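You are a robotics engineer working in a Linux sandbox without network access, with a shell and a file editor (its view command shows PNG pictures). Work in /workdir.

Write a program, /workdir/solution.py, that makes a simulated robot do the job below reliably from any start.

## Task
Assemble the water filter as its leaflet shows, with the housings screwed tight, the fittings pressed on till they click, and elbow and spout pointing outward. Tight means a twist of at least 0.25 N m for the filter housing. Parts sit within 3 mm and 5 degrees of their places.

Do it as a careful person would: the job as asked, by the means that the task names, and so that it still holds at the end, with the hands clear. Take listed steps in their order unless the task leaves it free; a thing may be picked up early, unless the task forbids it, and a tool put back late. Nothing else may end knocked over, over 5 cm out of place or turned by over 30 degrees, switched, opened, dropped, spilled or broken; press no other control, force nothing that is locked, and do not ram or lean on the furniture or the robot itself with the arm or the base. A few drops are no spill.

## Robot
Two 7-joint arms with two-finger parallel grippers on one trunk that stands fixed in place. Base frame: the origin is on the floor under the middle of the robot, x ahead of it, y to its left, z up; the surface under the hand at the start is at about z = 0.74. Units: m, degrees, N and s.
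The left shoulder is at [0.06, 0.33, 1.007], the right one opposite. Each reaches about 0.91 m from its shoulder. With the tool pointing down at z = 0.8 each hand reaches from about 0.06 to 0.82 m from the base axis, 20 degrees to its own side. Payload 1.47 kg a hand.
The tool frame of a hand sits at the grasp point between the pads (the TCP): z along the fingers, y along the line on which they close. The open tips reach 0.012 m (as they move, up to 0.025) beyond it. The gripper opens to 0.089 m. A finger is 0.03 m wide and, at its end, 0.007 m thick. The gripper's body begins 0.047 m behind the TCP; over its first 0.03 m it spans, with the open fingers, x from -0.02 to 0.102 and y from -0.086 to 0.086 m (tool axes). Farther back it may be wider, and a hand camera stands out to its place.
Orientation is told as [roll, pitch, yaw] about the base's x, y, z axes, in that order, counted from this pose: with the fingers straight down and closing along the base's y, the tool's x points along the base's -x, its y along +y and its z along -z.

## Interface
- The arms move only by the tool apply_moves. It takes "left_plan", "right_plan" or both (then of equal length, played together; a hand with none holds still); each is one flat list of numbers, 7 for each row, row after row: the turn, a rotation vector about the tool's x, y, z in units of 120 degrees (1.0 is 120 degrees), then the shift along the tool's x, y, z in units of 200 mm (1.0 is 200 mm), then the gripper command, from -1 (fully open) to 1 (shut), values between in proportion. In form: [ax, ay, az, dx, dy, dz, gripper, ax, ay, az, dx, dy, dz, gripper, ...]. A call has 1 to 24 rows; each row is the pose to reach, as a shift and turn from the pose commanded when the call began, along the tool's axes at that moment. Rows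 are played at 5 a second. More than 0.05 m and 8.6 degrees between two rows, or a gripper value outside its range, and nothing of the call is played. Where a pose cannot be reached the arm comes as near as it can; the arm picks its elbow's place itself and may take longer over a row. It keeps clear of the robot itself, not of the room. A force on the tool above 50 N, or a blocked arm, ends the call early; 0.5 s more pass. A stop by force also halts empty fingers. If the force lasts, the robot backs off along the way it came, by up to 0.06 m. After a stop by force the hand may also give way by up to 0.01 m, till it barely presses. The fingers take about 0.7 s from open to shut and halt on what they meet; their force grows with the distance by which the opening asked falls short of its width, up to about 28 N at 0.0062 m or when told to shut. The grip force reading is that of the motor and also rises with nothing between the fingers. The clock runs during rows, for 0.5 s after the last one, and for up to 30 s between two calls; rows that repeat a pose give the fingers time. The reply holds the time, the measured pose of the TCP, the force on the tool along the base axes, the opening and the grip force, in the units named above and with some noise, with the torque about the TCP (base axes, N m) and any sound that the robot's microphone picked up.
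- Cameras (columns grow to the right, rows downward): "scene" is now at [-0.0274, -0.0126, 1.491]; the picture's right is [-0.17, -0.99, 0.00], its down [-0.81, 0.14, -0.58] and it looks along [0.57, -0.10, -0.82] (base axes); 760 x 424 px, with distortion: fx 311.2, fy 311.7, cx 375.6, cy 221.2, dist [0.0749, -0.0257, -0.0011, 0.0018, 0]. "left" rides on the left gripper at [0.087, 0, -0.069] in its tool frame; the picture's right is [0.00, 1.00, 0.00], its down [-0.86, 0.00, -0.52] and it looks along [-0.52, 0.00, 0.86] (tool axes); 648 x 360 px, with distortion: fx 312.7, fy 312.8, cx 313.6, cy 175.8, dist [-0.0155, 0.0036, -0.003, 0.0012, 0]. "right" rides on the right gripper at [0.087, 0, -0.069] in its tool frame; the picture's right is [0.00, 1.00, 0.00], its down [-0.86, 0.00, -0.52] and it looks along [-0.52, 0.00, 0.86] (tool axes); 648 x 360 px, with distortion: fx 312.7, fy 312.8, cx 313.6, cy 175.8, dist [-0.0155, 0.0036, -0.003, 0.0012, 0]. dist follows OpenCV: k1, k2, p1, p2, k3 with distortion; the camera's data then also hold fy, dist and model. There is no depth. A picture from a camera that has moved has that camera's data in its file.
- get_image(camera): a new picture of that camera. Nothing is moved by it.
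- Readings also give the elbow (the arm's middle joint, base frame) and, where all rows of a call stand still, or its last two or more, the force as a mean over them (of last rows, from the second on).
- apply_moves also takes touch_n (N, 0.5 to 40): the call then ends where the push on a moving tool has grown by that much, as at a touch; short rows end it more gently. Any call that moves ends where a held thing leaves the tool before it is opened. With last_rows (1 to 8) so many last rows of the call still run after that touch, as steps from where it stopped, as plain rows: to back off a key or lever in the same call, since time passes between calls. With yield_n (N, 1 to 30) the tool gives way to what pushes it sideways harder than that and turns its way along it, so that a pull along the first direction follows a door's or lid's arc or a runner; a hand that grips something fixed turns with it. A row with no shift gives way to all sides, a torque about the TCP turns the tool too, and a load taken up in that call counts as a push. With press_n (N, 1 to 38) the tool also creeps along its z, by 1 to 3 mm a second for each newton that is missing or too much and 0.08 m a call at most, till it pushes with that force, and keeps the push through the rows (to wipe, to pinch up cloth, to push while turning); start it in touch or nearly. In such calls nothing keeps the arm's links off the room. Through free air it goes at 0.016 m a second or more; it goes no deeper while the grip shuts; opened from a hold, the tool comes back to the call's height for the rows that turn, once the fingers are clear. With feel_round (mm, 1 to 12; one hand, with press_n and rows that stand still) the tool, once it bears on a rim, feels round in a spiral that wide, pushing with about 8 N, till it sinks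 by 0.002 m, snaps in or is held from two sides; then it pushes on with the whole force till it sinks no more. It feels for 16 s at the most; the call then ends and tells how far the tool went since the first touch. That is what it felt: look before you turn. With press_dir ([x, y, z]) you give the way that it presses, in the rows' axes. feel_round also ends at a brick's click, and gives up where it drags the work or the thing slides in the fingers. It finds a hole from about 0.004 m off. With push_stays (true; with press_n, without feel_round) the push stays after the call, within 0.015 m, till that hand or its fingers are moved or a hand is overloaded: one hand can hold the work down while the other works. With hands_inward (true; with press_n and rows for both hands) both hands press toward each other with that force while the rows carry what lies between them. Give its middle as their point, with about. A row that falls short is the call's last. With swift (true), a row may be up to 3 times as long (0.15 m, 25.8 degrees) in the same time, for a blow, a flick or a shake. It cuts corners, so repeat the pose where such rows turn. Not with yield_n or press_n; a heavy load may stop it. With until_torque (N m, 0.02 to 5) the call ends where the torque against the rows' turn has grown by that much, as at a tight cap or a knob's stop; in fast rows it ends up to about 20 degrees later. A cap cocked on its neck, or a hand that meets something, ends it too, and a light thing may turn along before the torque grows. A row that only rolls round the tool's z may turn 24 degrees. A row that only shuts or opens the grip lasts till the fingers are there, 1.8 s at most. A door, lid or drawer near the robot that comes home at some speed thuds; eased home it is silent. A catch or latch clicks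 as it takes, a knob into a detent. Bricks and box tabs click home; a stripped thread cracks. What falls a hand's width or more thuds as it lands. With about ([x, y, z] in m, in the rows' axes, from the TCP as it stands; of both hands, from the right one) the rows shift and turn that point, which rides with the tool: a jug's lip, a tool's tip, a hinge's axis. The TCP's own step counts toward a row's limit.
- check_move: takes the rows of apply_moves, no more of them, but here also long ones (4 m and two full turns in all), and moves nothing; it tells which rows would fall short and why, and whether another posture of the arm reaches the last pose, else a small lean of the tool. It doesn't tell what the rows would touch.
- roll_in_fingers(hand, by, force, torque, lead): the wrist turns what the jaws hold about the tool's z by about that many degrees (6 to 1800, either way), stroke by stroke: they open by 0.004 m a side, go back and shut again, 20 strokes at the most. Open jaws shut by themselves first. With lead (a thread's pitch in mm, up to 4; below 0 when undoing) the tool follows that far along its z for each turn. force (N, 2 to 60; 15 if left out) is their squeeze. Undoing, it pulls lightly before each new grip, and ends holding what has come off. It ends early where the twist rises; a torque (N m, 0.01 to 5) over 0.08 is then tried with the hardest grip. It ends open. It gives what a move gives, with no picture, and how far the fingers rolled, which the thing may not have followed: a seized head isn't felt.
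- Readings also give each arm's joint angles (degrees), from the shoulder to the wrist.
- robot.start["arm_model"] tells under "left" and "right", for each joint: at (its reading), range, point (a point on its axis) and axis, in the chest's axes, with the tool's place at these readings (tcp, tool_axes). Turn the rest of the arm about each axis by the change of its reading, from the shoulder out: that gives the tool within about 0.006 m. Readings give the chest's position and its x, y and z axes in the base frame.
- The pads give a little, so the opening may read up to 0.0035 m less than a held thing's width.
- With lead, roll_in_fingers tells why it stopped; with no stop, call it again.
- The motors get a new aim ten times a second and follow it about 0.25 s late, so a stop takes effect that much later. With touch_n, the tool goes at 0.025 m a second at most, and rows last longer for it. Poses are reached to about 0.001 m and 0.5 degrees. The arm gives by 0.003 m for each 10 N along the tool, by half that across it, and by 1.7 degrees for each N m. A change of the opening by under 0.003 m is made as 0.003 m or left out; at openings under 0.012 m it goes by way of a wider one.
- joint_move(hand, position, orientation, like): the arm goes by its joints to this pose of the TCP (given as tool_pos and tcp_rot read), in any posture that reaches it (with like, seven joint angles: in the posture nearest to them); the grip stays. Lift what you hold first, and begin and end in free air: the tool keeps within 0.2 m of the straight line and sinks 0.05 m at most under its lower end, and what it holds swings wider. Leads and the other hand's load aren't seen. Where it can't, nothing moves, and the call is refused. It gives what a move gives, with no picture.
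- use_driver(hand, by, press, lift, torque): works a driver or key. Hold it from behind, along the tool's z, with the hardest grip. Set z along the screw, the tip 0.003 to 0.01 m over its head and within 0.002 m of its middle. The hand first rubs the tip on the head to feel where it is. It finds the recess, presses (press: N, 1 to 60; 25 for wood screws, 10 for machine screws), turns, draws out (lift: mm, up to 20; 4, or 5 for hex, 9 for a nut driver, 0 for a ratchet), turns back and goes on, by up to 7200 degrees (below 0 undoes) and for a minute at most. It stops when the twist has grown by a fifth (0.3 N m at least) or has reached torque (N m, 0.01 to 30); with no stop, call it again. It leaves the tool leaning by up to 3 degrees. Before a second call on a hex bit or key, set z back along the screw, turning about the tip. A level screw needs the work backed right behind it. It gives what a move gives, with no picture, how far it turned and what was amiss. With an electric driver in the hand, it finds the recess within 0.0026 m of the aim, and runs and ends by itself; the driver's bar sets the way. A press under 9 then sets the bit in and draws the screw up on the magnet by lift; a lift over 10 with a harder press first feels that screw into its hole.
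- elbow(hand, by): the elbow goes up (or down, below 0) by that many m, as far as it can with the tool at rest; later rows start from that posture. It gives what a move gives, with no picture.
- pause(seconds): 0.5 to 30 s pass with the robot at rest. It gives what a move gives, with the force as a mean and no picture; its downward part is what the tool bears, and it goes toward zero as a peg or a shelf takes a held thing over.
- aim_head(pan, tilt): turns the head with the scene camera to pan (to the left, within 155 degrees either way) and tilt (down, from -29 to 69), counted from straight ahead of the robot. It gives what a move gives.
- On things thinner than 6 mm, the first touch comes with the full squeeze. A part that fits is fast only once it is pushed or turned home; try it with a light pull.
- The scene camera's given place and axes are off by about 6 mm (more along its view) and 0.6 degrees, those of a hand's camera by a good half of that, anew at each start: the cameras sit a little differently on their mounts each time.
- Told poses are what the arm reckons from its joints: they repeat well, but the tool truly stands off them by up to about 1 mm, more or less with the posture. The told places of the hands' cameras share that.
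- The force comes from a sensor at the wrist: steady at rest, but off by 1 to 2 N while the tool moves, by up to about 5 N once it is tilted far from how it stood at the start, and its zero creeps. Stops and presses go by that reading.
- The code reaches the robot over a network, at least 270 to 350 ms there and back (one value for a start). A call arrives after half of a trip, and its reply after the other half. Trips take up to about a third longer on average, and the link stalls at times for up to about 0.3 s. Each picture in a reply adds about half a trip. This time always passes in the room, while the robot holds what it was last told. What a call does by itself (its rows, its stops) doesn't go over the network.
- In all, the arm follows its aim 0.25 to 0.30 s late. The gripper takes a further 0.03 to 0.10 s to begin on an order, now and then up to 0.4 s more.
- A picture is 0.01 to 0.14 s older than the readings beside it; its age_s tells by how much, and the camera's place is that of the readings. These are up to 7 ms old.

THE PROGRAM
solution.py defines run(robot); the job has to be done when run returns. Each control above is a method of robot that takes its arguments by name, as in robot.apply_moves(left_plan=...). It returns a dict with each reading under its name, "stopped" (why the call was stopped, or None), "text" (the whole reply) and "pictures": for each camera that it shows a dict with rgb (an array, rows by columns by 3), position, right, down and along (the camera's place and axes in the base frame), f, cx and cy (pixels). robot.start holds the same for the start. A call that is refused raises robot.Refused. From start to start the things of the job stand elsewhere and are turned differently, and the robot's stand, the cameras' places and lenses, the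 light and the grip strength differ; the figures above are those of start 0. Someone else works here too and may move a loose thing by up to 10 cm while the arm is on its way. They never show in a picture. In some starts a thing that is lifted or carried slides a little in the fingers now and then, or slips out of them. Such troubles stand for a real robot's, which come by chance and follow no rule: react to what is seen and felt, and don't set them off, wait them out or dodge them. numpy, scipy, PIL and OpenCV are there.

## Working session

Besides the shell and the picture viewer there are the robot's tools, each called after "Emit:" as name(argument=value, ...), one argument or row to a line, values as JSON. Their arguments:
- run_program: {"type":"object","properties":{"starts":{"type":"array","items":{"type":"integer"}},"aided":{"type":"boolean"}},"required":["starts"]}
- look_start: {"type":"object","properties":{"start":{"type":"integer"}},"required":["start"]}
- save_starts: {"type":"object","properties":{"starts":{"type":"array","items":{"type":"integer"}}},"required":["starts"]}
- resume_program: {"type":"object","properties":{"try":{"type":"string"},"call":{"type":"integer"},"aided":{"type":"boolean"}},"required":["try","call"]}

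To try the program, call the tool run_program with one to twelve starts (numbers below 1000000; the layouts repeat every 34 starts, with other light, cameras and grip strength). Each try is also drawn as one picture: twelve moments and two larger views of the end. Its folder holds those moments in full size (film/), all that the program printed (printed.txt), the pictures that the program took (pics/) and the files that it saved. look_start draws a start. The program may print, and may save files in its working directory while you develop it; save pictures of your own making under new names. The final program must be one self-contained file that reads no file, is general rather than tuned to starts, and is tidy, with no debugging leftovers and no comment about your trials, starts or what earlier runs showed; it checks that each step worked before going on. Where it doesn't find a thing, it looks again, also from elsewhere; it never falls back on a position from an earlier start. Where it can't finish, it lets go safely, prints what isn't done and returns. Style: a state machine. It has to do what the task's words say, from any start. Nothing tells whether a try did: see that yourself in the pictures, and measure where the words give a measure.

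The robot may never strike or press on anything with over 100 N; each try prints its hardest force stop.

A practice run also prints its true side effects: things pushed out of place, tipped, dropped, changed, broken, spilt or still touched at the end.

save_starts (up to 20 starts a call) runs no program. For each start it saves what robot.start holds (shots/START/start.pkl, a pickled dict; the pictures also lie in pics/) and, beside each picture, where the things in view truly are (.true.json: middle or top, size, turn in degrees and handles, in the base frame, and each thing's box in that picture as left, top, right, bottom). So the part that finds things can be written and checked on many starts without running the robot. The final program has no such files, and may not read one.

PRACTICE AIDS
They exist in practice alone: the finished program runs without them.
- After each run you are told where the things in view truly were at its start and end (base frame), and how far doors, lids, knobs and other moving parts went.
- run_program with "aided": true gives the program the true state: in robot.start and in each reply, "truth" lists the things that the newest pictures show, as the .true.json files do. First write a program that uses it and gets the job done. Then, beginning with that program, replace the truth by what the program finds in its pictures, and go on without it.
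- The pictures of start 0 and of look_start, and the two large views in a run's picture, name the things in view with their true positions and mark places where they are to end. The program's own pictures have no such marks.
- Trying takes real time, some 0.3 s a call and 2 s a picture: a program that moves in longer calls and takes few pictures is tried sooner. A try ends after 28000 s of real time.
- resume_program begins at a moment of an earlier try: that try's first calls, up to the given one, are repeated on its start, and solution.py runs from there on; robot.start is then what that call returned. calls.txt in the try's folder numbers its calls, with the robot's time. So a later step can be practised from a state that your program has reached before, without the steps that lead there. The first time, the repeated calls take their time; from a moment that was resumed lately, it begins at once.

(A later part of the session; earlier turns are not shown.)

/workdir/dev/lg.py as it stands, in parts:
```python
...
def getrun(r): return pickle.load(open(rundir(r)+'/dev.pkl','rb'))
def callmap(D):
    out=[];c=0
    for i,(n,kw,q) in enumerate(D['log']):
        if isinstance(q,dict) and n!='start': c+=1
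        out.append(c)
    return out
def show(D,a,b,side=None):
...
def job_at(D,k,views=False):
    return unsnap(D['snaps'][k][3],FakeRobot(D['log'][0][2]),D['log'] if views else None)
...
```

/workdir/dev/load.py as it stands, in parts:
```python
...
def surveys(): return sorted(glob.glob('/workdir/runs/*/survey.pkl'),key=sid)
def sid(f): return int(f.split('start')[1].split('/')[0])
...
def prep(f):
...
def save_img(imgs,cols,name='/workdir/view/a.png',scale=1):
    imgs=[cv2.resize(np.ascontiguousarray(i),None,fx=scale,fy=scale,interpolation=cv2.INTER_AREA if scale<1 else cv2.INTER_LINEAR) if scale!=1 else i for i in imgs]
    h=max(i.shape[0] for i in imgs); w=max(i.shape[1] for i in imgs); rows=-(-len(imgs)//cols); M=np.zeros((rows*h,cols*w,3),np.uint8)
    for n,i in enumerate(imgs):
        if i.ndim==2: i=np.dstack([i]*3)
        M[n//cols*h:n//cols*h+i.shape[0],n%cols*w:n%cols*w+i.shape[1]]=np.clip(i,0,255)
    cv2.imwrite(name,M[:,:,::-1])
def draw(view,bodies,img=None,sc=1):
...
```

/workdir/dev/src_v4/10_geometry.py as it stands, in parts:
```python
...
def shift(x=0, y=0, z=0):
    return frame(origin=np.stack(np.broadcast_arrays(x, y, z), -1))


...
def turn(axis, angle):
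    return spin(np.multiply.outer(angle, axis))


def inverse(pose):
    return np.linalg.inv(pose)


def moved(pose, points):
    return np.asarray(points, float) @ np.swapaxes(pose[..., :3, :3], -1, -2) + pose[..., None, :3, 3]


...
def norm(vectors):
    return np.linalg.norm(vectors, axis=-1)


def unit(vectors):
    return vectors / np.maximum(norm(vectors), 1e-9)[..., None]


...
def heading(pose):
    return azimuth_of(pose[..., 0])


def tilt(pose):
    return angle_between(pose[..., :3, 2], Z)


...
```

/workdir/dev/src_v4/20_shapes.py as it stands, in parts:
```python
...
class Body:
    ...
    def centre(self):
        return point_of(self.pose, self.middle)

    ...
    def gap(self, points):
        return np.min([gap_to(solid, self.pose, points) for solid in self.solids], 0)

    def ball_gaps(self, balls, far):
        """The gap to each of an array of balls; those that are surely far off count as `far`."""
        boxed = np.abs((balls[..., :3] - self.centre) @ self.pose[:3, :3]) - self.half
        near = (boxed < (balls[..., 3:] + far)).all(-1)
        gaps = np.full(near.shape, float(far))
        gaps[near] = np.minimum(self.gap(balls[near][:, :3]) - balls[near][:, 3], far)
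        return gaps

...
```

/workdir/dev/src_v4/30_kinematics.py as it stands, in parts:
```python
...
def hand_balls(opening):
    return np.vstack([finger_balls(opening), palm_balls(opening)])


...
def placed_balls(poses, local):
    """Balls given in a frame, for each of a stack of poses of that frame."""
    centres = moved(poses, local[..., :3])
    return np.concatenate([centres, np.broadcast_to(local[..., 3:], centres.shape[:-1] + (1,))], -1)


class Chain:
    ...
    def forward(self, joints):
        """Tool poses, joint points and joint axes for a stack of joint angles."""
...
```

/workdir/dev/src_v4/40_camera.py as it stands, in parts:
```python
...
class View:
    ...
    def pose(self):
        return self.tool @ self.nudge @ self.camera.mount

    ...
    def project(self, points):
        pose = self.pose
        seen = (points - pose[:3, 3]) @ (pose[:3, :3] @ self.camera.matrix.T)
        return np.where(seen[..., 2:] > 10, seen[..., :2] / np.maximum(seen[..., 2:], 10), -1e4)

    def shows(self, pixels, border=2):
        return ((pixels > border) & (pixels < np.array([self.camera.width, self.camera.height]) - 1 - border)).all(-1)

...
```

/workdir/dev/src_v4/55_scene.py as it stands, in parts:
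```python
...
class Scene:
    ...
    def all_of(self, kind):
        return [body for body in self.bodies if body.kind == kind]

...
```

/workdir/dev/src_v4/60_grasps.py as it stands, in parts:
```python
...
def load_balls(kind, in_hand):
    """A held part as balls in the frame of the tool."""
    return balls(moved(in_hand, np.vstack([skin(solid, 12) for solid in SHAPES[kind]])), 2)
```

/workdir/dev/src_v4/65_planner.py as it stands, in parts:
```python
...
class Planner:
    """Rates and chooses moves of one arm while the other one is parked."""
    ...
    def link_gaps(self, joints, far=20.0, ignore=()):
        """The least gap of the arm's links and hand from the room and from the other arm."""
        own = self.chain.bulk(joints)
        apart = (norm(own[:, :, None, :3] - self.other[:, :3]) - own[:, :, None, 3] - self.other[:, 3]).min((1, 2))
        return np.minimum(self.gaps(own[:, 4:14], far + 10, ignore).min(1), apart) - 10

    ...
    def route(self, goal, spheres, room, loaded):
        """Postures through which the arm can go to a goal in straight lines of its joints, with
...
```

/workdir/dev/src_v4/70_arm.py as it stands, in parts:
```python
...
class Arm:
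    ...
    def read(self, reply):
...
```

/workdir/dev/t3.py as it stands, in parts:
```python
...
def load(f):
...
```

```bash
cd /workdir; for s in 69 77; do echo "=== $s"; awk '/== .* spout/{f=1} f' runs/023_start$s/trace.txt | cut -c1-200 | head -48; done; for s in 68 72 73 75 76 78; do echo "=== $s";  awk '/== .* spout/{f=1} f' runs/023_start$s/trace.txt | grep -A7 insert | cut -c1-200 | head -9; done
```

```text
=== 69
== right spout step 15 cost 1.6 lean 15/15 w12 at [ 566.3 -390.5  836.2] tilt 0
  1419 s call 666 snap 189 reach 
     route room 35 3
     confirm spout True sup 0.51 match 0.67 [ 0.2  1.9 -0. ] [-0.3  0.  -1.1] 
  1436 s call 672 snap 190 grasp 
  1447 s call 676 snap 191 carry  w 12.0
     route room 35 2
  1451 s call 678 snap 192 align 
     held sup 0.53 0.63 SLID [1.9 0.2 0.8] [-0.4  2.6  0.3]  log 683
     base sup 0.61 [ 0.6  0.3 -0.4] [-0.3, 0.06, -0.19] truth-est [0.5 0.8 0. ] tilt 0/0
     held sup 0.57 0.58  [ 0.7 -0.1 -0.4] [ 0.   0.4 -0.1]  log 686
     base sup 0.65 [ 0.   0.2 -1.3] [-0.05, -0.1, 0.22] truth-est [0.1 0.4 0. ] tilt 0/0
     held sup 0.58 0.62  [ 0.5 -0.1 -0.2] [ 0.1  0.  -0.1]  log 689
     base sup 0.66 [-0.3 -0.  -1.3] [0.03, 0.01, 0.16] truth-est [0.1 0.2 0. ] tilt 0/0
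     held sup 0.55 0.58  [ 0.6 -0.2 -0.3] [ 0.1  0.3 -0.2]  log 693
     base sup 0.61 [ 0.2  0.4 -1.2] [0.07, -0.1, 0.42] truth-est [-0.9 -0.3  0. ] tilt 0/0
  1470 s call 692 snap 193 insert 
     ! 693 apply_moves {'touch_n': 4} ['stopped in row 8 (right hand): the force on the tool changed by as much as was asked']
     ! 694 apply_moves {'press_n': 10, 'feel_round': 4} ['the right tool went since the first touch: [-0.0003, 0.0004, -0.0003]']
     {'press_n': 10, 'feel_round': 4} turned 1 moved [-0.3  0.3 -0.3] F [ 1.1 -0.7  7.4] Tz 0.04 w 12.0
While in 'insert': the spout stops 14 mm over its place
  1490 s call 694 snap 194 recover 
  1493 s call 696 snap 195 decide 
  1493 s call 696 snap 196 replan 
== right spout step 15 cost 2.3 lean -/12 w12 at [642.   93.1 883.9] tilt 1
  1493 s call 696 snap 197 carry  w 12.0
  1495 s call 697 snap 198 align 
     held sup 0.52 0.61 SLID [ 2.3 -0.5 -0.3] [ 0.2  1.8 -0.7]  log 702
     base sup 0.65 [-0.1 -0.8 -1.3] [-0.01, -0.07, -0.37] truth-est [-0.1 -0.1  0. ] tilt 0/0
     held sup 0.58 0.56  [-0.5  0.1  0.2] [-0.1 -0.1  0.1]  log 706
     base sup 0.58 [ 0.4 -2.4 -1.7] [-0.24, 0.04, -0.97] truth-est [1.5 1.2 0. ] tilt 0/0
  1506 s call 705 snap 199 insert 
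     ! 707 apply_moves {'touch_n': 4} ['stopped in row 5 (right hand): the force on the tool changed by as much as was asked']
  1511 s call 707 snap 200 press height -0.9 F [-0.2 -0.3  1.3]
     {'press_n': 18} turned 0 moved [0.6 0.6 0.1] F [-2.2 -2.3 14.7] Tz 0.02 w 12.0
     {'press_n': 26} turned -0 moved [-0.3  1.2 -0.3] F [-3.6 -2.5 23.7] Tz 0.00 w 12.0
     {'press_n': 34} turned -0 moved [-0.1  4.3 -7.7] F [-4.5 -0.  29.5] Tz -0.07 w 12.0
While in 'press': the spout did not click on
  1526 s call 714 snap 201 recover 
  1530 s call 716 snap 202 decide 
  1530 s call 716 snap 203 replan 
  1530 s call 716 snap 204 lay_down 
     ! 717 apply_moves {'touch_n': 4} ['stopped in row 12 (right hand): the force on the tool changed by as much as was asked']
  1538 s call 719 snap 205 decide 
  1538 s call 719 snap 206 hunt missing ['spout']
Traceback (most recent call last):
  File "solution.py", line 2540, in run
    job.run(getattr(job, name))
=== 77
== right spout step 15 cost 1.2 lean 1/0 w12 at [ 593.  -327.2  836.2] tilt 1
  1194 s call 577 snap 158 reach 
     route room 35 2
     confirm spout True sup 0.32 match 0.64 [-0.   0.5 -0. ] [0.1 0.1 0.1] 
  1208 s call 582 snap 159 grasp 
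  1219 s call 586 snap 160 carry  w 12.1
  1224 s call 587 snap 161 align 
     held sup 0.59 0.53  [-0.3  0.2 -0.5] [0.2 0.3 0.2]  log 590
     base sup 0.57 [-0.5 -0.3 -1.5] [-0.12, 0.14, 0.16] truth-est [0.7 0.8 0. ] tilt 0/0
     held sup 0.54 0.48  [-0.3  0.2 -0.6] [0.1 0.3 0.1]  log 594
     base sup 0.52 [ 0.1  0.7 -1.3] [-0.04, 0.09, -0.04] truth-est [0.5 0.6 0. ] tilt 0/0
  1233 s call 595 snap 162 insert 
     ! 596 apply_moves {'touch_n': 4} ['stopped in row 6 (right hand): the force on the tool changed by as much as was asked']
     ! 597 apply_moves {'press_n': 10, 'feel_round': 4} ['the right tool went since the first touch: [0.0022, -0.0025, -0.0118]', 'stopped in row 4 (right hand): it sank and bears again, or is held fr
     {'press_n': 10, 'feel_round': 4} turned -0 moved [  1.9  -2.2 -11.6] F [-1.2  0.6  4.8] Tz 0.00 w 12.1
While in 'insert': the spout stops 4 mm over its place
  1242 s call 597 snap 163 recover 
  1246 s call 599 snap 164 decide 
  1246 s call 599 snap 165 replan 
== right spout step 15 cost 0.0 lean -/0 w12 at [ 572.7 -137.1  883.3] tilt 0
  1246 s call 599 snap 166 carry  w 12.1
  1247 s call 600 snap 167 align 
     held sup 0.47 0.47 0.44 0.33 0.49 0.49 0.36 0.46  [-0.1  0.3 -0.2] [0.3 0.1 0.2]  log 603
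     base sup 0.56 [ 0.1  0.5 -1.7] [-0.04, 0.08, 0.01] truth-est [0.3 0.7 0. ] tilt 0/0
     held sup 0.51 0.53  [-0.3  0.5 -0.3] [0.3 0.  0.4]  log 607
     base sup 0.56 [-0.1  1.4 -2. ] [0.08, -0.07, -0.32] truth-est [-0.2  0.2  0. ] tilt 0/0
  1257 s call 608 snap 168 insert 
     ! 609 apply_moves {'touch_n': 4} ['stopped in row 6 (right hand): the force on the tool changed by as much as was asked']
     ! 610 apply_moves {'press_n': 10, 'feel_round': 4} ['the right tool went since the first touch: [-0.0005, -0.0023, -0.0127]', 'stopped in row 4 (right hand): it sank and bears again, or is held f
     {'press_n': 10, 'feel_round': 4} turned -0 moved [ -0.5  -2.  -13. ] F [-0.5  0.8  5.3] Tz -0.02 w 12.1
  1270 s call 610 snap 169 press height 3.2 F [-0.7  0.1  7.4]
     {'press_n': 18} turned -0 moved [ 1.3  1.1 -0.7] F [-4.2 -0.3 14.9] Tz 0.05 w 12.1
     ! 612 apply_moves {'press_n': 26} ['heard: snap']
     {'press_n': 26} turned -0 moved [-0.1  0.1 -0.8] F [-8.6 -2.5 24.3] Tz 0.10 w 12.1
  1276 s call 612 snap 170 release height 1.6 F [-8.8 -3.2 26.4] w 12.1
  1283 s call 617 snap 171 check 
     base sup 0.60 [-0.2 -0.5 -1.4] [-0.02, 0.02, 0.31] truth-est [0.5 1.  0. ] tilt 0/0
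     confirm spout True sup 0.58 match 0.07 [ 0.6  1.  -2. ] [-1.6  0.2  0.5] 
  1285 s call 619 snap 172 decide 
     cpu 8 s
== right elbow ASIDE [475.4 -24.  740. ] tilt 0 cost 11.1 lean 63/30 w44 at [ 430.4 -421.   747.3] tilt 93
  1285 s call 619 snap 173 reach 
     route room 35 2
     confirm elbow True sup 0.70 match 0.63 [-0.2  0.1  0.6] [-0.2  0.3  0.9] truth-est [0.8 0.9 1.1] tilt 90/93
  1301 s call 624 snap 174 grasp 
  1312 s call 628 snap 175 carry  w 44.0
     route room 35 None
     route room 20 3
=== 68
  1253 s call 586 snap 162 insert 
     ! 587 apply_moves {'touch_n': 4} ['stopped in row 13 (right hand): the force on the tool changed by as much as was asked']
     ! 588 apply_moves {'press_n': 10, 'feel_round': 4} ['the right tool went since the first touch: [0.0003, -0.0003, -0.0003]']
     {'press_n': 10, 'feel_round': 4} turned -1 moved [ 0.2 -0.2 -0.4] F [ 0.9 -0.3  7. ] Tz 0.02 w 12.0
  1274 s call 588 snap 163 press height 3.7 F [0.8 0.  7.7]
     {'press_n': 18} turned 0 moved [ 1.1  0.2 -0.2] F [-2.3 -1.  16. ] Tz 0.02 w 12.0
     ! 590 apply_moves {'press_n': 26} ['heard: snap']
     {'press_n': 26} turned -0 moved [ 0.1  0.3 -1.1] F [-4.7 -2.3 23.8] Tz 0.03 w 12.0
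--
=== 72
  1233 s call 592 snap 164 insert 
     ! 593 apply_moves {'touch_n': 4} ['stopped in row 15 (right hand): the force on the tool changed by as much as was asked']
  1236 s call 593 snap 165 press height 2.9 F [ 0.  -0.1  1.1]
     {'press_n': 18} turned 0 moved [ 0.6  0.5 -0.3] F [-4.6 -2.  14.9] Tz 0.00 w 12.0
     ! 595 apply_moves {'press_n': 26} ['heard: snap']
     {'press_n': 26} turned 0 moved [ 0.   0.4 -1.4] F [-8.7 -3.7 24.3] Tz 0.01 w 12.0
  1242 s call 595 snap 166 release height 1.1 F [-8.7 -3.6 25. ] w 12.0
  1250 s call 600 snap 167 check 
--
=== 73
  1417 s call 682 snap 191 insert 
     ! 683 apply_moves {'touch_n': 4} ['stopped in row 15 (right hand): the force on the tool changed by as much as was asked']
  1421 s call 683 snap 192 press height 0.7 F [0.1 0.  0.8]
     {'press_n': 18} turned -0 moved [ 1.1  0.  -0.9] F [-5.1 -1.1 15.5] Tz 0.01 w 11.9
     ! 685 apply_moves {'press_n': 26} ['heard: snap']
     {'press_n': 26} turned 0 moved [ 0.1 -0.1 -0.5] F [-9.8 -2.1 24.4] Tz 0.02 w 11.9
  1426 s call 685 snap 193 release height -0.5 F [-9.9 -2.1 25.5] w 11.9
  1434 s call 690 snap 194 check 
=== 75
  1531 s call 734 snap 204 insert 
     ! 735 apply_moves {'touch_n': 4} ['stopped in row 14 (right hand): the force on the tool changed by as much as was asked']
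  1535 s call 735 snap 205 press height 3.7 F [-0.  -0.3  1.5]
     {'press_n': 18} turned 0 moved [ 1.6  0.8 -1. ] F [-2.  -3.6 15.2] Tz 0.01 w 12.0
     ! 737 apply_moves {'press_n': 26} ['heard: snap']
     {'press_n': 26} turned 0 moved [ 0.  -0.1 -1.4] F [-4.5 -7.1 24.2] Tz -0.02 w 12.0
  1541 s call 737 snap 206 release height 1.0 F [-4.7 -6.8 24.6] w 12.0
  1548 s call 742 snap 207 check 
=== 76
  1252 s call 600 snap 157 insert 
     ! 601 apply_moves {'touch_n': 4} ['stopped in row 14 (right hand): the force on the tool changed by as much as was asked']
  1256 s call 601 snap 158 press height 2.7 F [-0.1 -0.4  1.1]
     ! 602 apply_moves {'press_n': 18} ['heard: snap']
     {'press_n': 18} turned 0 moved [ 0.8  0.1 -1.5] F [-5.  -4.7 15. ] Tz 0.02 w 12.0
  1259 s call 602 snap 159 release height 1.2 F [-4.8 -4.3 15.5] w 12.0
  1266 s call 607 snap 160 check 
     base sup 0.64 [-0.5  0.2 -0.4] [-0.12, -0.02, 0.25] truth-est [ 0.6 -1.9  0. ] tilt 0/0
--
=== 78
  1537 s call 749 snap 217 insert 
     ! 750 apply_moves {'touch_n': 4} ['stopped in row 13 (right hand): the force on the tool changed by as much as was asked']
     ! 751 apply_moves {'press_n': 10, 'feel_round': 4} ['the right tool went since the first touch: [0.0, -0.001, -0.0004]']
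     {'press_n': 10, 'feel_round': 4} turned -2 moved [ 0.5 -0.9 -0.7] F [-0.5 -1.2  7.2] Tz 0.00 w 11.9
  1558 s call 751 snap 218 press height 3.5 F [ 0.2 -0.8  7.8]
     {'press_n': 18} turned 0 moved [ 0.7  1.3 -0.4] F [-1.8 -1.6 16.1] Tz -0.04 w 11.9
     ! 753 apply_moves {'press_n': 26} ['heard: snap']
     {'press_n': 26} turned -0 moved [ 0.   0.  -1.2] F [-4.7 -3.8 24.2] Tz -0.07 w 11.9
```

```bash
cd /workdir; grep -n -B12 -A12 "no free way" runs/023_start74/trace.txt | cut -c1-190 | head -70; grep -c "no free way" runs/02[1-3]*/trace.txt | grep -v ":0"
```

```text
263-While in 'reach': things near the housing are not where they were
264-   749 s call 380 snap 108 recover 
265-   752 s call 381 snap 109 decide 
266-     cpu 10 s
267-== right housing ASIDE [480.  -10.1 740. ] tilt 0 cost 10.2 lean 21/75 w52 at [ 620.5 -241.8  776.4] tilt 90
268-   752 s call 381 snap 110 reach 
269-     confirm housing True sup 0.67 match 0.87 [-0.4 -0.9  1.2] [-0.2  0.   0.3] truth-est [-1.  -2.3 -1.6] tilt 90/89
270-   765 s call 384 snap 111 grasp 
271-   776 s call 388 snap 112 carry  w 54.8
272-     route room 35 None
273-     route room 20 None
274-     route room 8 None
275:While in 'carry': the right arm has no free way
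276-   776 s call 388 snap 113 recover 
277-   781 s call 390 snap 114 decide 
278-   781 s call 390 snap 115 replan 
279-== right housing ASIDE [480.  -10.1 740. ] tilt 0 cost 4.0 lean -/75 w52 at [ 620.  -242.7  777.6] tilt 89
280-   781 s call 390 snap 116 carry  w 54.8
281-     route room 35 2
282-   786 s call 392 snap 117 align 
283-     held sup 0.72 0.74  [-0.2 -0.1  0.7] [ 0.  -0.7  0. ] truth-est [ 0.3 -1.8  1.6] tilt 0/1 log 394
284-   790 s call 396 snap 118 insert 
285-     ! 398 apply_moves {'touch_n': 4} ['stopped in row 2 (right hand): the force on the tool changed by as much as was asked']
286-   795 s call 398 snap 119 release height -2.1 F [ 0.2 -0.3  1.7] w 54.8
287-   799 s call 400 snap 120 check 
runs/023_start74/trace.txt:1
```

```bash
cd /workdir; cat > /tmp/a.py <<'EOF'
exec(open('/workdir/dev/lg.py').read())
D=getrun('023_start74')
show(D,385,392)
job=job_at(D,112); arm=job.task.arm; sc=job.scene
P=Planner(sc,arm)
sph=np.vstack([hand_balls(round(arm.width)),load_balls('housing',job.in_hand)])
for name,T in (('pick',job.task.plan.pick.tool),('now',arm.pose),('out',shift(*unit(arm.chain.shoulder - arm.pose[:3, 3])[:2] * 15, 30) @ arm.pose)):
    B=placed_balls(T[None],sph)
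    print(name,[(b.kind,round(float(b.ball_gaps(B,40).min()),1),sph[b.ball_gaps(B,40).argmin()]) for b in P.bodies if b.ball_gaps(B,40).min()<30])
sp=sc.all_of('spout')[0]; print(sp.pose, arm.pose)
print(P.link_gaps(arm.joints[None],35))
EOF
python /tmp/a.py; cat /tmp/t3a.txt /tmp/t3b.txt | cut -c1-600
```

```text
385 apply 767s r 1r d[ 0.7  1.3 -1.1] g-0.62  [ 638.1 -238.5  844.4] [ 15.5 -13.9  82.4] F [-1.   0.3 -0.2] w71.6 gf0 
386 apply 771s r 16r d[-0.8 -0.  59.6] g-0.62 {'touch_n': 5} [ 624.3 -221.3  789.1] [ 15.5 -14.   83. ] F [-1.1  0.   0. ] w71.6 gf0 
387 apply 773s r 1r d[ 0. -0.  0.] g1.00  [ 624.3 -221.5  789.3] [ 15.6 -14.   83. ] F [-1.   0.1 -0.1] w54.8 gf27 
388 apply 776s r 13r d[-10.9  11.7 -42.1] g1.00 {'touch_n': 20} [ 623.9 -221.1  833.9] [ 15.6 -14.   83. ] F [-1.3 -0.1 -0.9] w54.8 gf28 
389 pause 779s r   [ 623.9 -221.1  833.8] [ 15.6 -14.   83. ] F [-1.2 -0.1 -0.8] w54.8 gf28 
390 apply 781s r 3r d[ -3.   21.3 -25.5] g1.00  [ 608.8 -224.   863.8] [ 15.6 -14.1  83. ] F [-1.1 -0.4 -2. ] w54.8 gf28 
391 joint 784s r   [ 511.8 -129.   857.7] [ 26.3  29.7 110.5] F [-0.9 -1.2 -0.5] w54.8 gf28 
392 joint 786s r   [474.5  -0.5 826.6] [  0.1  75.  120. ] F [-0.7 -1.9 -2.2] w54.8 gf28 
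pick [('spout board', 0.0, array([ 62.1, -12.1,  22.1,   2. ])), ('spout', 13.0, array([ 93.,  10., -82.,  23.])), ('gauge', 13.1, array([  6. , -36.5, -25.4,  12. ]))]
now [('spout', 6.2, array([ 93.,  10., -82.,  23.]))]
out [('spout', -20.3, array([ 93.,  10., -82.,  23.]))]
[[   0.    -1.    -0.   600.8]
 [   1.     0.     0.  -368.9]
 [  -0.    -0.     1.   748.2]
 [   0.     0.     0.     1. ]] [[  -0.1   -1.    -0.2  623.9]
 [  -1.     0.1    0.3 -221.1]
 [  -0.2    0.3   -0.9  833.9]
 [   0.     0.     0.     1. ]]
[35.]
46 + + ring:r3.8/7/7 + ring:l3.3/0/0 + + ring:l3.2/0/0 + + resi:l1.3/15/14 + + carb:l1.1/14/14 + sedi:l0.8/0/0 + plug:r4.5/15/14 + plug:l2.9/0/0 + plug:l2.1/0/0 + + hous:r6.2/12/74[5.1/24/90] + + hous:r7.4/20/74[1.1/0/180] + ++ >>hous:r8.4/19/74^0(8s) ++ + hous:r1.2/0/0[1.1/0/180] + + knob:r2.1/0/0 gaug:r1.7/0/0 + spou:r1.5/14/14(11s) + >>elbo:l9.7/31/59^0(13s) + + ++ elbo:r2.5/14/14 58s
still missing ['leaflet']
48 + ring:l3.2/0/0 + ring:l3.2/0/0 + ring:l3.1/0/0 + sedi:l0.8/0/0 + carb:l0.9/0/0 + resi:l0.9/0/0 + + plug:l2.0/0/0 + + plug:l4.5/9/30 + plug:r6.3/14/14 + + hous:r4.6/28/59[1.1/0/180] + + hous:l5.1/44/45[1.1/0/180] ++ hous:r7.2/21/74[1.1/0/180] ++ + + gaug:l1.8/14/14 ++ ++ knob:l1.8/0/0 + + >>elbo:r5.8/6/0^89(14s) + room8 >>elbo:r7.1/30/59^0(6s) + + ++ elbo:l2.5/14/14 room20 spou:r0.9/0/0 37s
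50 + + ring:r3.8/7/7 + ring:l3.4/0/0 + + ring:l4.1/7/7 + carb:r1.2/14/14 + sedi:l1.1/14/14 + ++ resi:l5.9/59/30 + + plug:l4.0/14/14 + + plug:l4.0/14/14 + plug:l4.6/22/30 + ++ hous:r4.3/60/30[3.6/11/90] + room20 hous:r3.9/41/45[3.0/0/180] + + hous:r5.4/29/59[1.1/0/180] + knob:r1.9/0/0 + + gaug:r1.5/0/0 room8 ++ >>elbo:r8.5/59/30^0(6s) + + elbo:l2.2/14/14 spou:r1.1/0/0 27s
52 + ring:l3.5/0/0 + ring:l3.6/0/0 + + ring:l3.6/0/0 + carb:r0.9/0/0 sedi:l0.8/0/0 + + resi:l0.7/0/0 + + plug:l2.1/0/0 + + plug:l2.1/0/0 + plug:l2.6/0/0 + hous:r1.0/0/0[1.1/0/180] + + hous:r5.4/28/59[1.1/0/180] room8 + hous:r7.0/33/59[1.1/0/180] +++ ++ knob:r2.7/15/14 + ++ gaug:r1.8/14/14 ++ ++ >>elbo:r4.9/4/0^89(19s) + ++ room20 >>elbo:l7.5/59/30^0(6s) + + elbo:l1.9/14/14 spou:r1.1/0/0 43s
47 + ring:l3.3/0/0 + ring:l3.2/0/0 + ring:l3.1/0/0 + + sedi:l0.8/0/0 + carb:l0.9/0/0 + + resi:l1.1/15/14 + + plug:l3.1/0/0 + plug:l2.0/0/0 + plug:l6.0/10/45 + ++ hous:r4.6/25/59[1.1/0/180] ++ ++ hous:r6.7/32/59[1.1/0/180](4s) ++ + hous:r7.0/32/59[1.1/0/180](6s) + ++ gaug:r1.7/0/0 ++ ++ knob:r2.5/0/0 + ++ >>elbo:l5.2/18/14^89(18s) + + +++ >>elbo:r7.7/59/30^0(7s) elbo:r2.0/14/14 + ++ spou:r1.0/0/0(8s) 64s
49 + ring:r3.1/0/0 + ring:r3.1/0/0 + ring:l3.9/8/7 + + sedi:l0.8/0/0 + carb:r0.8/0/0 + + resi:r0.9/0/0 + + plug:r3.8/14/14 + plug:l3.4/39/0 + + plug:l3.9/14/14 ++ ++ hous:r6.6/43/45[1.1/0/180] + room20 hous:r4.2/29/59[1.1/0/180] + room8 hous:r6.1/34/59[1.1/0/180] + ++ gaug:r1.7/15/14 + + knob:r2.6/17/14 ++ >>elbo:r7.8/27/59^0(5s) ++ elbo:r2.0/14/14 ++ spou:r1.3/0/0 19s
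51 + ring:l3.2/0/0 + ring:l3.1/0/0 ring:l3.1/0/0 + + resi:l5.1/45/45(4s) + + carb:l0.9/0/0 + + sedi:l0.8/0/0 + + plug:l3.9/14/14 + plug:l2.0/0/0 + plug:l5.3/4/45 + ++ hous:r5.3/29/59[2.5/0/180] + ++ hous:r5.6/28/59[1.1/0/180] + +++ >>hous:r4.6/29/30^89(8s) + room20 hous:l4.2/30/59[1.1/0/180] + knob:r1.8/0/0 + gaug:r1.4/0/0 + spou:r1.6/14/14 + + >>elbo:r8.7/29/59^0(6s) + + elbo:r2.8/14/14 31s
  DIAG housing seat [671.9 113.5 787. ] [649, 755]
     place left {(56, 75): 4.7, (56, 60): 2.7, (56, 45): 1.5, (56, 30): 0.7, (56, 15): 0.3, (56, 0): 1.1, (52, 60): 2.7, (52, 45): 1.7, (52, 75): 4.2}
     place right {(56, 75): 5.0, (56, 60): 2.8, (56, 45): 1.4, (56, 30): 0.8, (52, 60): 2.9, (52, 45): 1.8, (52, 75): 4.2}
    body [ 626.2 -587.9  767.5] tilt 91 covered False [1078, 621] near []
      pick left {}
      pick right {}
53 + ring:l3.4/0/0 + + ring:l4.0/7/7 + + ring:l3.2/0/0 + carb:l1.2/15/14 + ++ resi:l1.2/15/14 + + sedi:l0.7/0/0 + + plug:l4.3/24/14 + plug:r3.5/0/0 + plug:l2.1/0/0 + >>hous:r8.8/12/74^0(9s) + + hous:l1.3/14/14[2.5/0/180] + + hous:r7.4/20/74[1.3/0/180] hous:XXX ++ ++++ knob:r2.2/0/0 + + gaug:r1.6/14/14 + spou:r1.2/0/0 + ++ >>elbo:r5.4/6/0^89(19s) + + >>elbo:l7.0/59/30^0(5s) + + elbo:l2.0/14/14 62s
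55 + ring:l3.3/0/0 + ring:l3.4/0/0 + + ring:l3.3/0/0 + carb:l0.9/0/0 + + resi:l4.2/45/45 + + sedi:l0.8/0/0 + + plug:l1.9/0/0 + + plug:l3.2/0/0 + + plug:l2.1/0/0 + room8 hous:r5.5/43/45[1.1/0/180] ++ + hous:r5.1/32/59[1.1/0/180] + + hous:r6.6/19/74[1.1/0/180] + + knob:r2.9/15/14 + + gaug:r1.6/0/0 + spou:r1.3/0/0 + room20 >>elbo:r8.6/29/59^0(6s) + + + elbo:l2.2/14/14 20s
```

```bash
cd /workdir; cat > /tmp/a.py <<'EOF'
exec(open('/workdir/dev/t3.py').read().split("if __name__")[0])
f=[f for f in surveys() if sid(f)==53][0]
sc,arms=load(f); print(sc.table)
for b in sc.bodies: print(b.kind,b.centre,'axis',b.pose[:3,2]*10, 'head %.0f'%heading(b.pose))
s,cams,views=prep(f)
c=np.array([626,-588,767.])
vs=sorted([v for v in views if v.shows(v.project(c[None]))[0]],key=lambda v:norm(v.eye-c))
save_img([draw(v,sc.all_of('housing')) for v in vs[:4]],2)
EOF
python /tmp/a.py
```

```text
[[ 400. -615.]
 [1190.  625.]]
base [644.1  25.1 771. ] axis [ 0.  0. 10.] head -87
leaflet [896.5  29.4 875.6] axis [ 0.  0. 10.] head 1
spout board [ 575.7 -287.   757. ] axis [ 0.  0. 10.] head -10
ring board [591.3 326.9 751. ] axis [ 0.  0. 10.] head -3
ring [501.3 331.9 758.7] axis [-0. -0. 10.] head -124
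ring [505.7 419.  758.7] axis [ 0.  0. 10.] head -58
ring [496.9 244.8 758.7] axis [-0. -0. 10.] head 39
plug [450.8  37.3 755. ] axis [ 0. -0. 10.] head -68
plug [616.1 279.6 762.1] axis [ 4.1 -5.   7.7] head -32
plug [675.9 372.2 763. ] axis [-0.  0. 10.] head 3
resin [768.1 153.3 790. ] axis [-0.  0. 10.] head -129
sediment [675.6 304.9 798. ] axis [ 0.  0. 10.] head -108
carbon [463.4 140.  790. ] axis [ 0.  0. 10.] head 84
spout [ 558.7 -325.   836.2] axis [-0.   0.2 10. ] head 80
housing [ 696.5 -213.7  774. ] axis [9.9 1.6 0.4] head -81
housing [ 636.  -284.3  775.8] axis [-9.9  1.5  0.2] head -100
housing [ 626.2 -587.9  767.5] axis [ 9.9 -1.4 -0.3] head 82
knob [ 492.8 -376.6  759.9] axis [ 0. -0. 10.] head 48
gauge [ 562.  -231.7  765.2] axis [ 0. -0. 10.] head 174
elbow [ 490.4 -182.5  758.4] axis [5.  8.7 0.1] head -30
```

View /workdir/view/a.png

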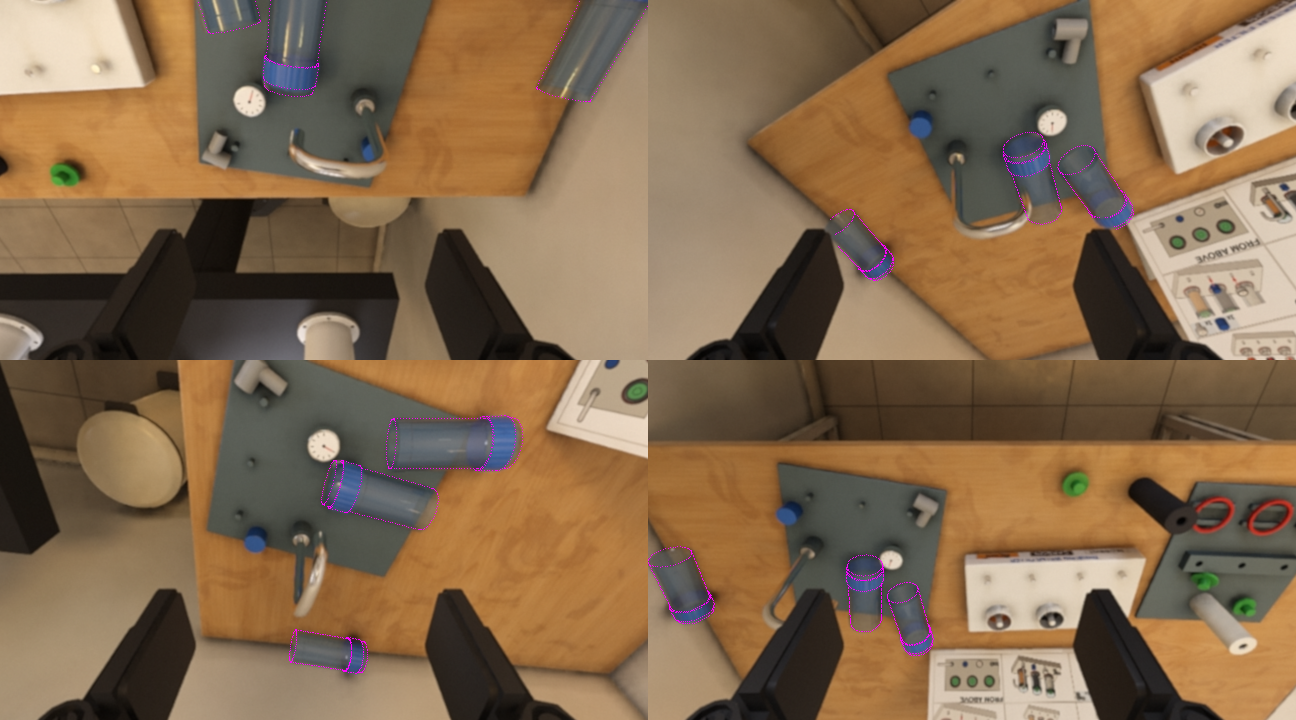

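```bash
cd /workdir; grep -n -B8 -A4 "its limit" runs/023_start73/trace.txt | cut -c1-210 | head -40; grep -l "its limit\|blocked" runs/02[0-3]*/trace.txt
```

```text
431-  1314 s call 631 snap 173 decide 
432-== right elbow step 14 cost 2.1 lean 15/15 w20 at [ 604.5 -430.1  764. ] tilt 0
433-  1314 s call 631 snap 174 reach 
434-     route room 35 2
435-     confirm elbow True sup 0.72 match 0.38 [-0.   0.5  0. ] [-0.  -0.  -1.5] truth-est [0.5 0.6 0. ] tilt 0/0
436-  1323 s call 636 snap 175 grasp 
437-  1334 s call 640 snap 176 carry  w 20.0
438-     route room 35 2
439:     ! 642 joint_move {'hand': 'right'} ['stopped (right hand): the force on the tool passed its limit at 50 N (the readings are from after the stop)']
440:While in 'carry': the force on the tool passed its limit at 50 N (the readings are from after the stop)
441-  1339 s call 642 snap 177 recover 
442-  1341 s call 643 snap 178 decide 
443-  1341 s call 643 snap 179 replan 
444-== right elbow step 14 cost 0.5 lean -/15 w20 at [ 604.5 -429.6  764. ] tilt 0
runs/023_start73/trace.txt
```

```bash
cd /workdir; cat > /tmp/a.py <<'EOF'
exec(open('/workdir/dev/lg.py').read())
D=getrun('023_start73')
show(D,640,644)
job=job_at(D,176); arm=job.task.arm; sc=job.scene
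P=Planner(sc,arm)
sph=np.vstack([hand_balls(round(arm.width)),load_balls('elbow',job.in_hand)])
r=P.route(job.task.plan.place.joints,sph,35,True); print(arm.joints,r)
cm=callmap(D)
for i,(n,kw,q) in enumerate(D['log']):
    if 640<=cm[i]<=643: print(n,kw if n=='joint_move' else '',q['right_joint angles'],q['right_wrist_torque'],q['right_contact_force'], q['text'][-200:] if cm[i]==642 else '')
for q in np.linspace(r[0],r[1],12):
    T=arm.chain.forward(q)[0]; B=placed_balls(T,sph)
    print(T[0,:3,3],[(b.kind,round(float(b.ball_gaps(B,60).min()),1),sph[b.ball_gaps(B,60).argmin()]) for b in P.bodies if b.ball_gaps(B,60).min()<40],P.link_gaps(q[None],60))
q=np.array([x for x in D['log'] if x[0]=='joint_move' and x[2].get('stopped')][0][2]['right_joint angles'])
T=arm.chain.forward(q)[0]; B=placed_balls(T,sph)
print('stop',T[0,:3,3],[(b.kind,round(float(b.ball_gaps(B,60).min()),1),sph[b.ball_gaps(B,60).argmin()]) for b in P.bodies if b.ball_gaps(B,60).min()<40])
print([(b.kind,b.centre) for b in sc.bodies if b.kind in('housing','spout','base')])
EOF
python /tmp/a.py
```

```text
640 apply 1334s r 13r d[-11.6  -0.2 -43.5] g1.00 {'touch_n': 20} [ 597.2 -429.6  827.4] [  -0.2  -14.8 -180. ] F [-0.1 -0.2 -1.2] w20.0 gf28 
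641 joint 1337s r   [ 395.  -265.2 1110.1] [   0.   -14.2 -136.6] F [-0.1 -0.6 -0.8] w20.0 gf28 
642 joint 1339s r   [461.3 -89.7 865.8] [ -0.2 -16.1 -95.7] F [-0.7 -0.5 -0.9] w20.0 gf28 d pose is now the measured one
643 pause 1341s r   [461.8 -90.4 866. ] [ -0.3 -16.2 -95.9] F [-0.2 -0.8 -0.9] w20.0 gf28 
644 joint 1342s r   [458.1 -77.1 849. ] [  0.1 -14.8 -92.8] F [-0.6 -0.8 -0.2] w20.0 gf28 
[-9.1 34.7 -0.6 90.2 -2.1 69.7 -8.7] [[ 16.3 -15.3  -0.3 107.8  -6.8 100.  -27.6]
 [ 37.2  15.9   0.  116.4 -13.5  58.2 -41.8]]
apply_moves  [-9.1, 34.7, -0.6, 90.2, -2.1, 69.7, -8.7] [0.03, 0.03, 0.02] [-0.1, -0.2, -1.2] 
joint_move {'hand': 'right', 'position': [0.3950499817586946, -0.26547233076004356, 1.1103496768932055], 'orientation': [0.22609215421164006, -14.221442209091517, -136.79335281404477], 'like': [16.332151504912, -15.272413257587997, -0.3, 107.76840177417617, -6.817236910576634, 100.04626826528369, -27.616240055331257]} [15.3, -15.2, 0.5, 107.7, -6.5, 100.0, -28.0] [0.07, 0.02, 0.0] [-0.1, -0.6, -0.8] 
joint_move {'hand': 'right', 'position': [0.457665886695696, -0.07741118283617544, 0.8481506236645245], 'orientation': [-2.5444437451708134e-14, -15.000000000000085, -92.79281161509466], 'like': [37.238010586960314, 15.9294456535429, 0.0, 116.36495734353468, -13.472280823741897, 58.211733051957964, -41.77520381920323]} [34.8, 14.6, 1.4, 114.9, -13.8, 62.2, -40.4] [0.04, -0.08, 0.05] [-0.7, -0.5, -0.9] o far: 56 N
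stops so far: 2, the hardest at 50 N
stopped (right hand): the force on the tool passed its limit at 50 N (the readings are from after the stop); the commanded pose is now the measured one
pause  [34.8, 14.7, 1.3, 114.7, -13.6, 62.5, -40.4] [0.08, -0.02, 0.02] [-0.2, -0.8, -0.9] 
[ 395.  -265.5 1110.3] [] [60.]
[ 411.4 -250.6 1089.8] [] [60.]
[ 425.8 -234.8 1068.3] [] [60.]
[ 438.2 -218.2 1046. ] [] [60.]
[ 448.5 -201.  1022.9] [] [60.]
[ 456.5 -183.4  999.2] [] [60.]
[ 462.4 -165.5  975. ] [] [60.]
[ 466.  -147.4  950.2] [] [60.]
[ 467.3 -129.4  925.1] [('housing', 29.0, array([14. , 16. , 17.8,  1. ])), ('housing', 40.0, array([-14. ,  16. ,  24.8,   1. ]))] [60.]
[ 466.4 -111.6  899.6] [('plug', 35.4, array([10.5, 15. ,  2.8,  5. ])), ('sediment', 34.8, array([14. , 16. , 17.8,  1. ])), ('housing', 17.4, array([  6. ,  19. , -22.2,  12. ]))] [60.]
[463.1 -94.2 874. ] [('plug', 28.0, array([  0. ,  35. , -42.2,  13. ])), ('sediment', 30.5, array([  0. ,  26. , -32.2,  13. ])), ('housing', 6.6, array([  0. ,  35. , -42.2,  13. ])), ('gauge', 34.4, array([-5.5, -0. , 37.2,  2. ]))] [60.]
[457.7 -77.4 848.2] [('base', 22.2, array([13.9, -0. , 32. ,  2. ])), ('plug', 26.8, array([-12.,  42., -57.,  13.])), ('sediment', 28.2, array([  0. ,  35. , -42.2,  13. ])), ('housing', 8.8, array([-12.,  42., -57.,  13.])), ('gauge', 36.1, array([-5.5, -0. , 37.2,  2. ]))] [60.]
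stop [461.6 -89.5 866. ] [('base', 39.4, array([13.9, -0. , 32. ,  2. ])), ('plug', 26.2, array([  0. ,  35. , -42.2,  13. ])), ('sediment', 28.2, array([  0. ,  26. , -32.2,  13. ])), ('housing', 7.7, array([  0. ,  42. , -54.2,  13. ])), ('gauge', 31.4, array([-5.5, -0. , 37.2,  2. ]))]
[('base', array([ 502.3, -189.6,  771. ])), ('spout', array([ 507.3, -532.4,  836.2])), ('housing', array([ 538.5, -104.3,  843. ])), ('housing', array([ 534.2, -191.2,  843. ])), ('housing', array([ 530. , -278.1,  843. ]))]
```

```bash
cd /workdir; cat /tmp/t3a.txt /tmp/t3b.txt | grep -v "^ " | awk '{s=$1; for(i=2;i<=NF;i++) if($i ~ /XXX|NOROUTE|missing/) s=s" "$i; print s}' | tr '\n' ';'; grep -A8 DIAG /tmp/t3a.txt /tmp/t3b.txt | grep -v "txt-[0-9]" | cut -c1-300| head -40; cat > /tmp/a.py <<'EOF'
exec(open('/workdir/dev/lg.py').read())
D=getrun('023_start79')
job=job_at(D,len(D['snaps'])-1); sc=job.scene
e=sc.all_of('elbow')[0]; L=sc.all_of('leaflet')[0]
print(e.centre,tilt(e.pose),e.bottom,L.pose[:3,3],heading(L.pose))
P=moved(inverse(L.pose@turn(Y,31.5)),moved(e.pose,e.skin)); print(P.min(0),P.max(0))
print([(b.kind,b.centre) for b in sc.bodies if b.gap(e.centre[None])<40])
EOF
python /tmp/a.py; grep -n "find elbow" runs/023_start79/trace.txt
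```

```text
46;still missing;48;50;52;54 spou:XXX;56;58;60;62;still missing;Traceback;IndexError:;47;49;51;53 hous:XXX;55;57;still missing;Traceback;IndexError:;/tmp/t3a.txt:  DIAG spout seat [703.8 131.5 776. ] [673, 791]
/tmp/t3a.txt-     place left {(12, 0): 1.9, (12, 15): 0.4, (12, 45): 1.8, (12, 30): 1.0, (12, 60): 2.8, (12, 75): 4.7}
/tmp/t3a.txt-     place right {(12, 75): 9.2}
/tmp/t3a.txt-    body [ 645.6 -343.3  836.2] tilt 1 covered False [892, 585] near [('spout board', 65)]
/tmp/t3a.txt-      pick left {}
/tmp/t3a.txt-      pick right {(12, 30): 0.1, (12, 15): 0.1, (12, 0): 0.1, (12, 45): 0.1, (12, 60): 0.2}
--
/tmp/t3a.txt:  DIAG sediment seat [575.8 145.2 776. ] [548, 701]
/tmp/t3a.txt-     place left {(37, 15): 0.2, (37, 30): 0.6, (37, 45): 1.3, (37, 60): 2.4, (37, 75): 3.7, (37, 0): 0.0}
/tmp/t3a.txt-     place right {(37, 15): 0.3, (37, 30): 0.8, (37, 45): 1.5, (37, 60): 2.5, (37, 75): 3.7, (37, 0): 1.6}
/tmp/t3a.txt-Traceback (most recent call last):
/tmp/t3a.txt-  File "/workdir/dev/t3.py", line 77, in <module>
/tmp/t3a.txt-    print(sid(f),' '.join(dry(sc,arms)),'%.0fs'%(time.time()-t0),flush=True)
/tmp/t3a.txt-                          ~~~^^^^^^^^^
/tmp/t3a.txt-  File "/workdir/dev/t3.py", line 58, in dry
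/tmp/t3a.txt-    out.append(st.kind[:4]+':XXX'); todo.remove(st); b=[b for b in sc.loose() if b.kind==st.kind][0]; sc.mount(b,st.seat); continue
--
/tmp/t3b.txt:  DIAG housing seat [671.9 113.5 787. ] [649, 755]
/tmp/t3b.txt-     place left {(56, 75): 4.7, (56, 60): 2.7, (56, 45): 1.5, (56, 30): 0.7, (56, 15): 0.3, (56, 0): 1.1, (52, 60): 2.7, (52, 45): 1.7, (52, 75): 4.2}
/tmp/t3b.txt-     place right {(56, 75): 5.0, (56, 60): 2.8, (56, 45): 1.4, (56, 30): 0.8, (52, 60): 2.9, (52, 45): 1.8, (52, 75): 4.2}
/tmp/t3b.txt-    body [ 626.2 -587.9  767.5] tilt 91 covered False [1078, 621] near []
/tmp/t3b.txt-      pick left {}
/tmp/t3b.txt-      pick right {}
--
/tmp/t3b.txt:  DIAG elbow seat [539.6 114.8 776. ] [525, 653]
/tmp/t3b.txt-     place left {(20, 15): 0.6, (20, 0): 2.1, (20, 30): 0.9, (20, 60): 4.5, (20, 75): 5.2, (20, 45): 1.7, (44, 60): 4.0, (44, 75): 4.0, (44, 45): 2.9, (44, 15): 3.8}
/tmp/t3b.txt-     place right {(20, 15): 3.9, (20, 0): 1.8, (20, 30): 2.2, (44, 60): 5.0, (44, 45): 2.5, (44, 15): 2.3}
/tmp/t3b.txt-Traceback (most recent call last):
/tmp/t3b.txt-  File "/workdir/dev/t3.py", line 77, in <module>
/tmp/t3b.txt-    print(sid(f),' '.join(dry(sc,arms)),'%.0fs'%(time.time()-t0),flush=True)
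/tmp/t3b.txt-                          ~~~^^^^^^^^^
/tmp/t3b.txt-  File "/workdir/dev/t3.py", line 58, in dry
/tmp/t3b.txt-    out.append(st.kind[:4]+':XXX'); todo.remove(st); b=[b for b in sc.loose() if b.kind==st.kind][0]; sc.mount(b,st.seat); continue
[ 677.3 -246.6  756. ] 0.0 739.984078810386 [658.  -81.2 740. ] -1.6261104443691088
[  -6.9 -186.3    6. ] [  26.8 -141.7   43.7]
[('leaflet', array([741.1, -83.6, 875.6])), ('elbow', array([ 677.3, -246.6,  756. ]))]
```

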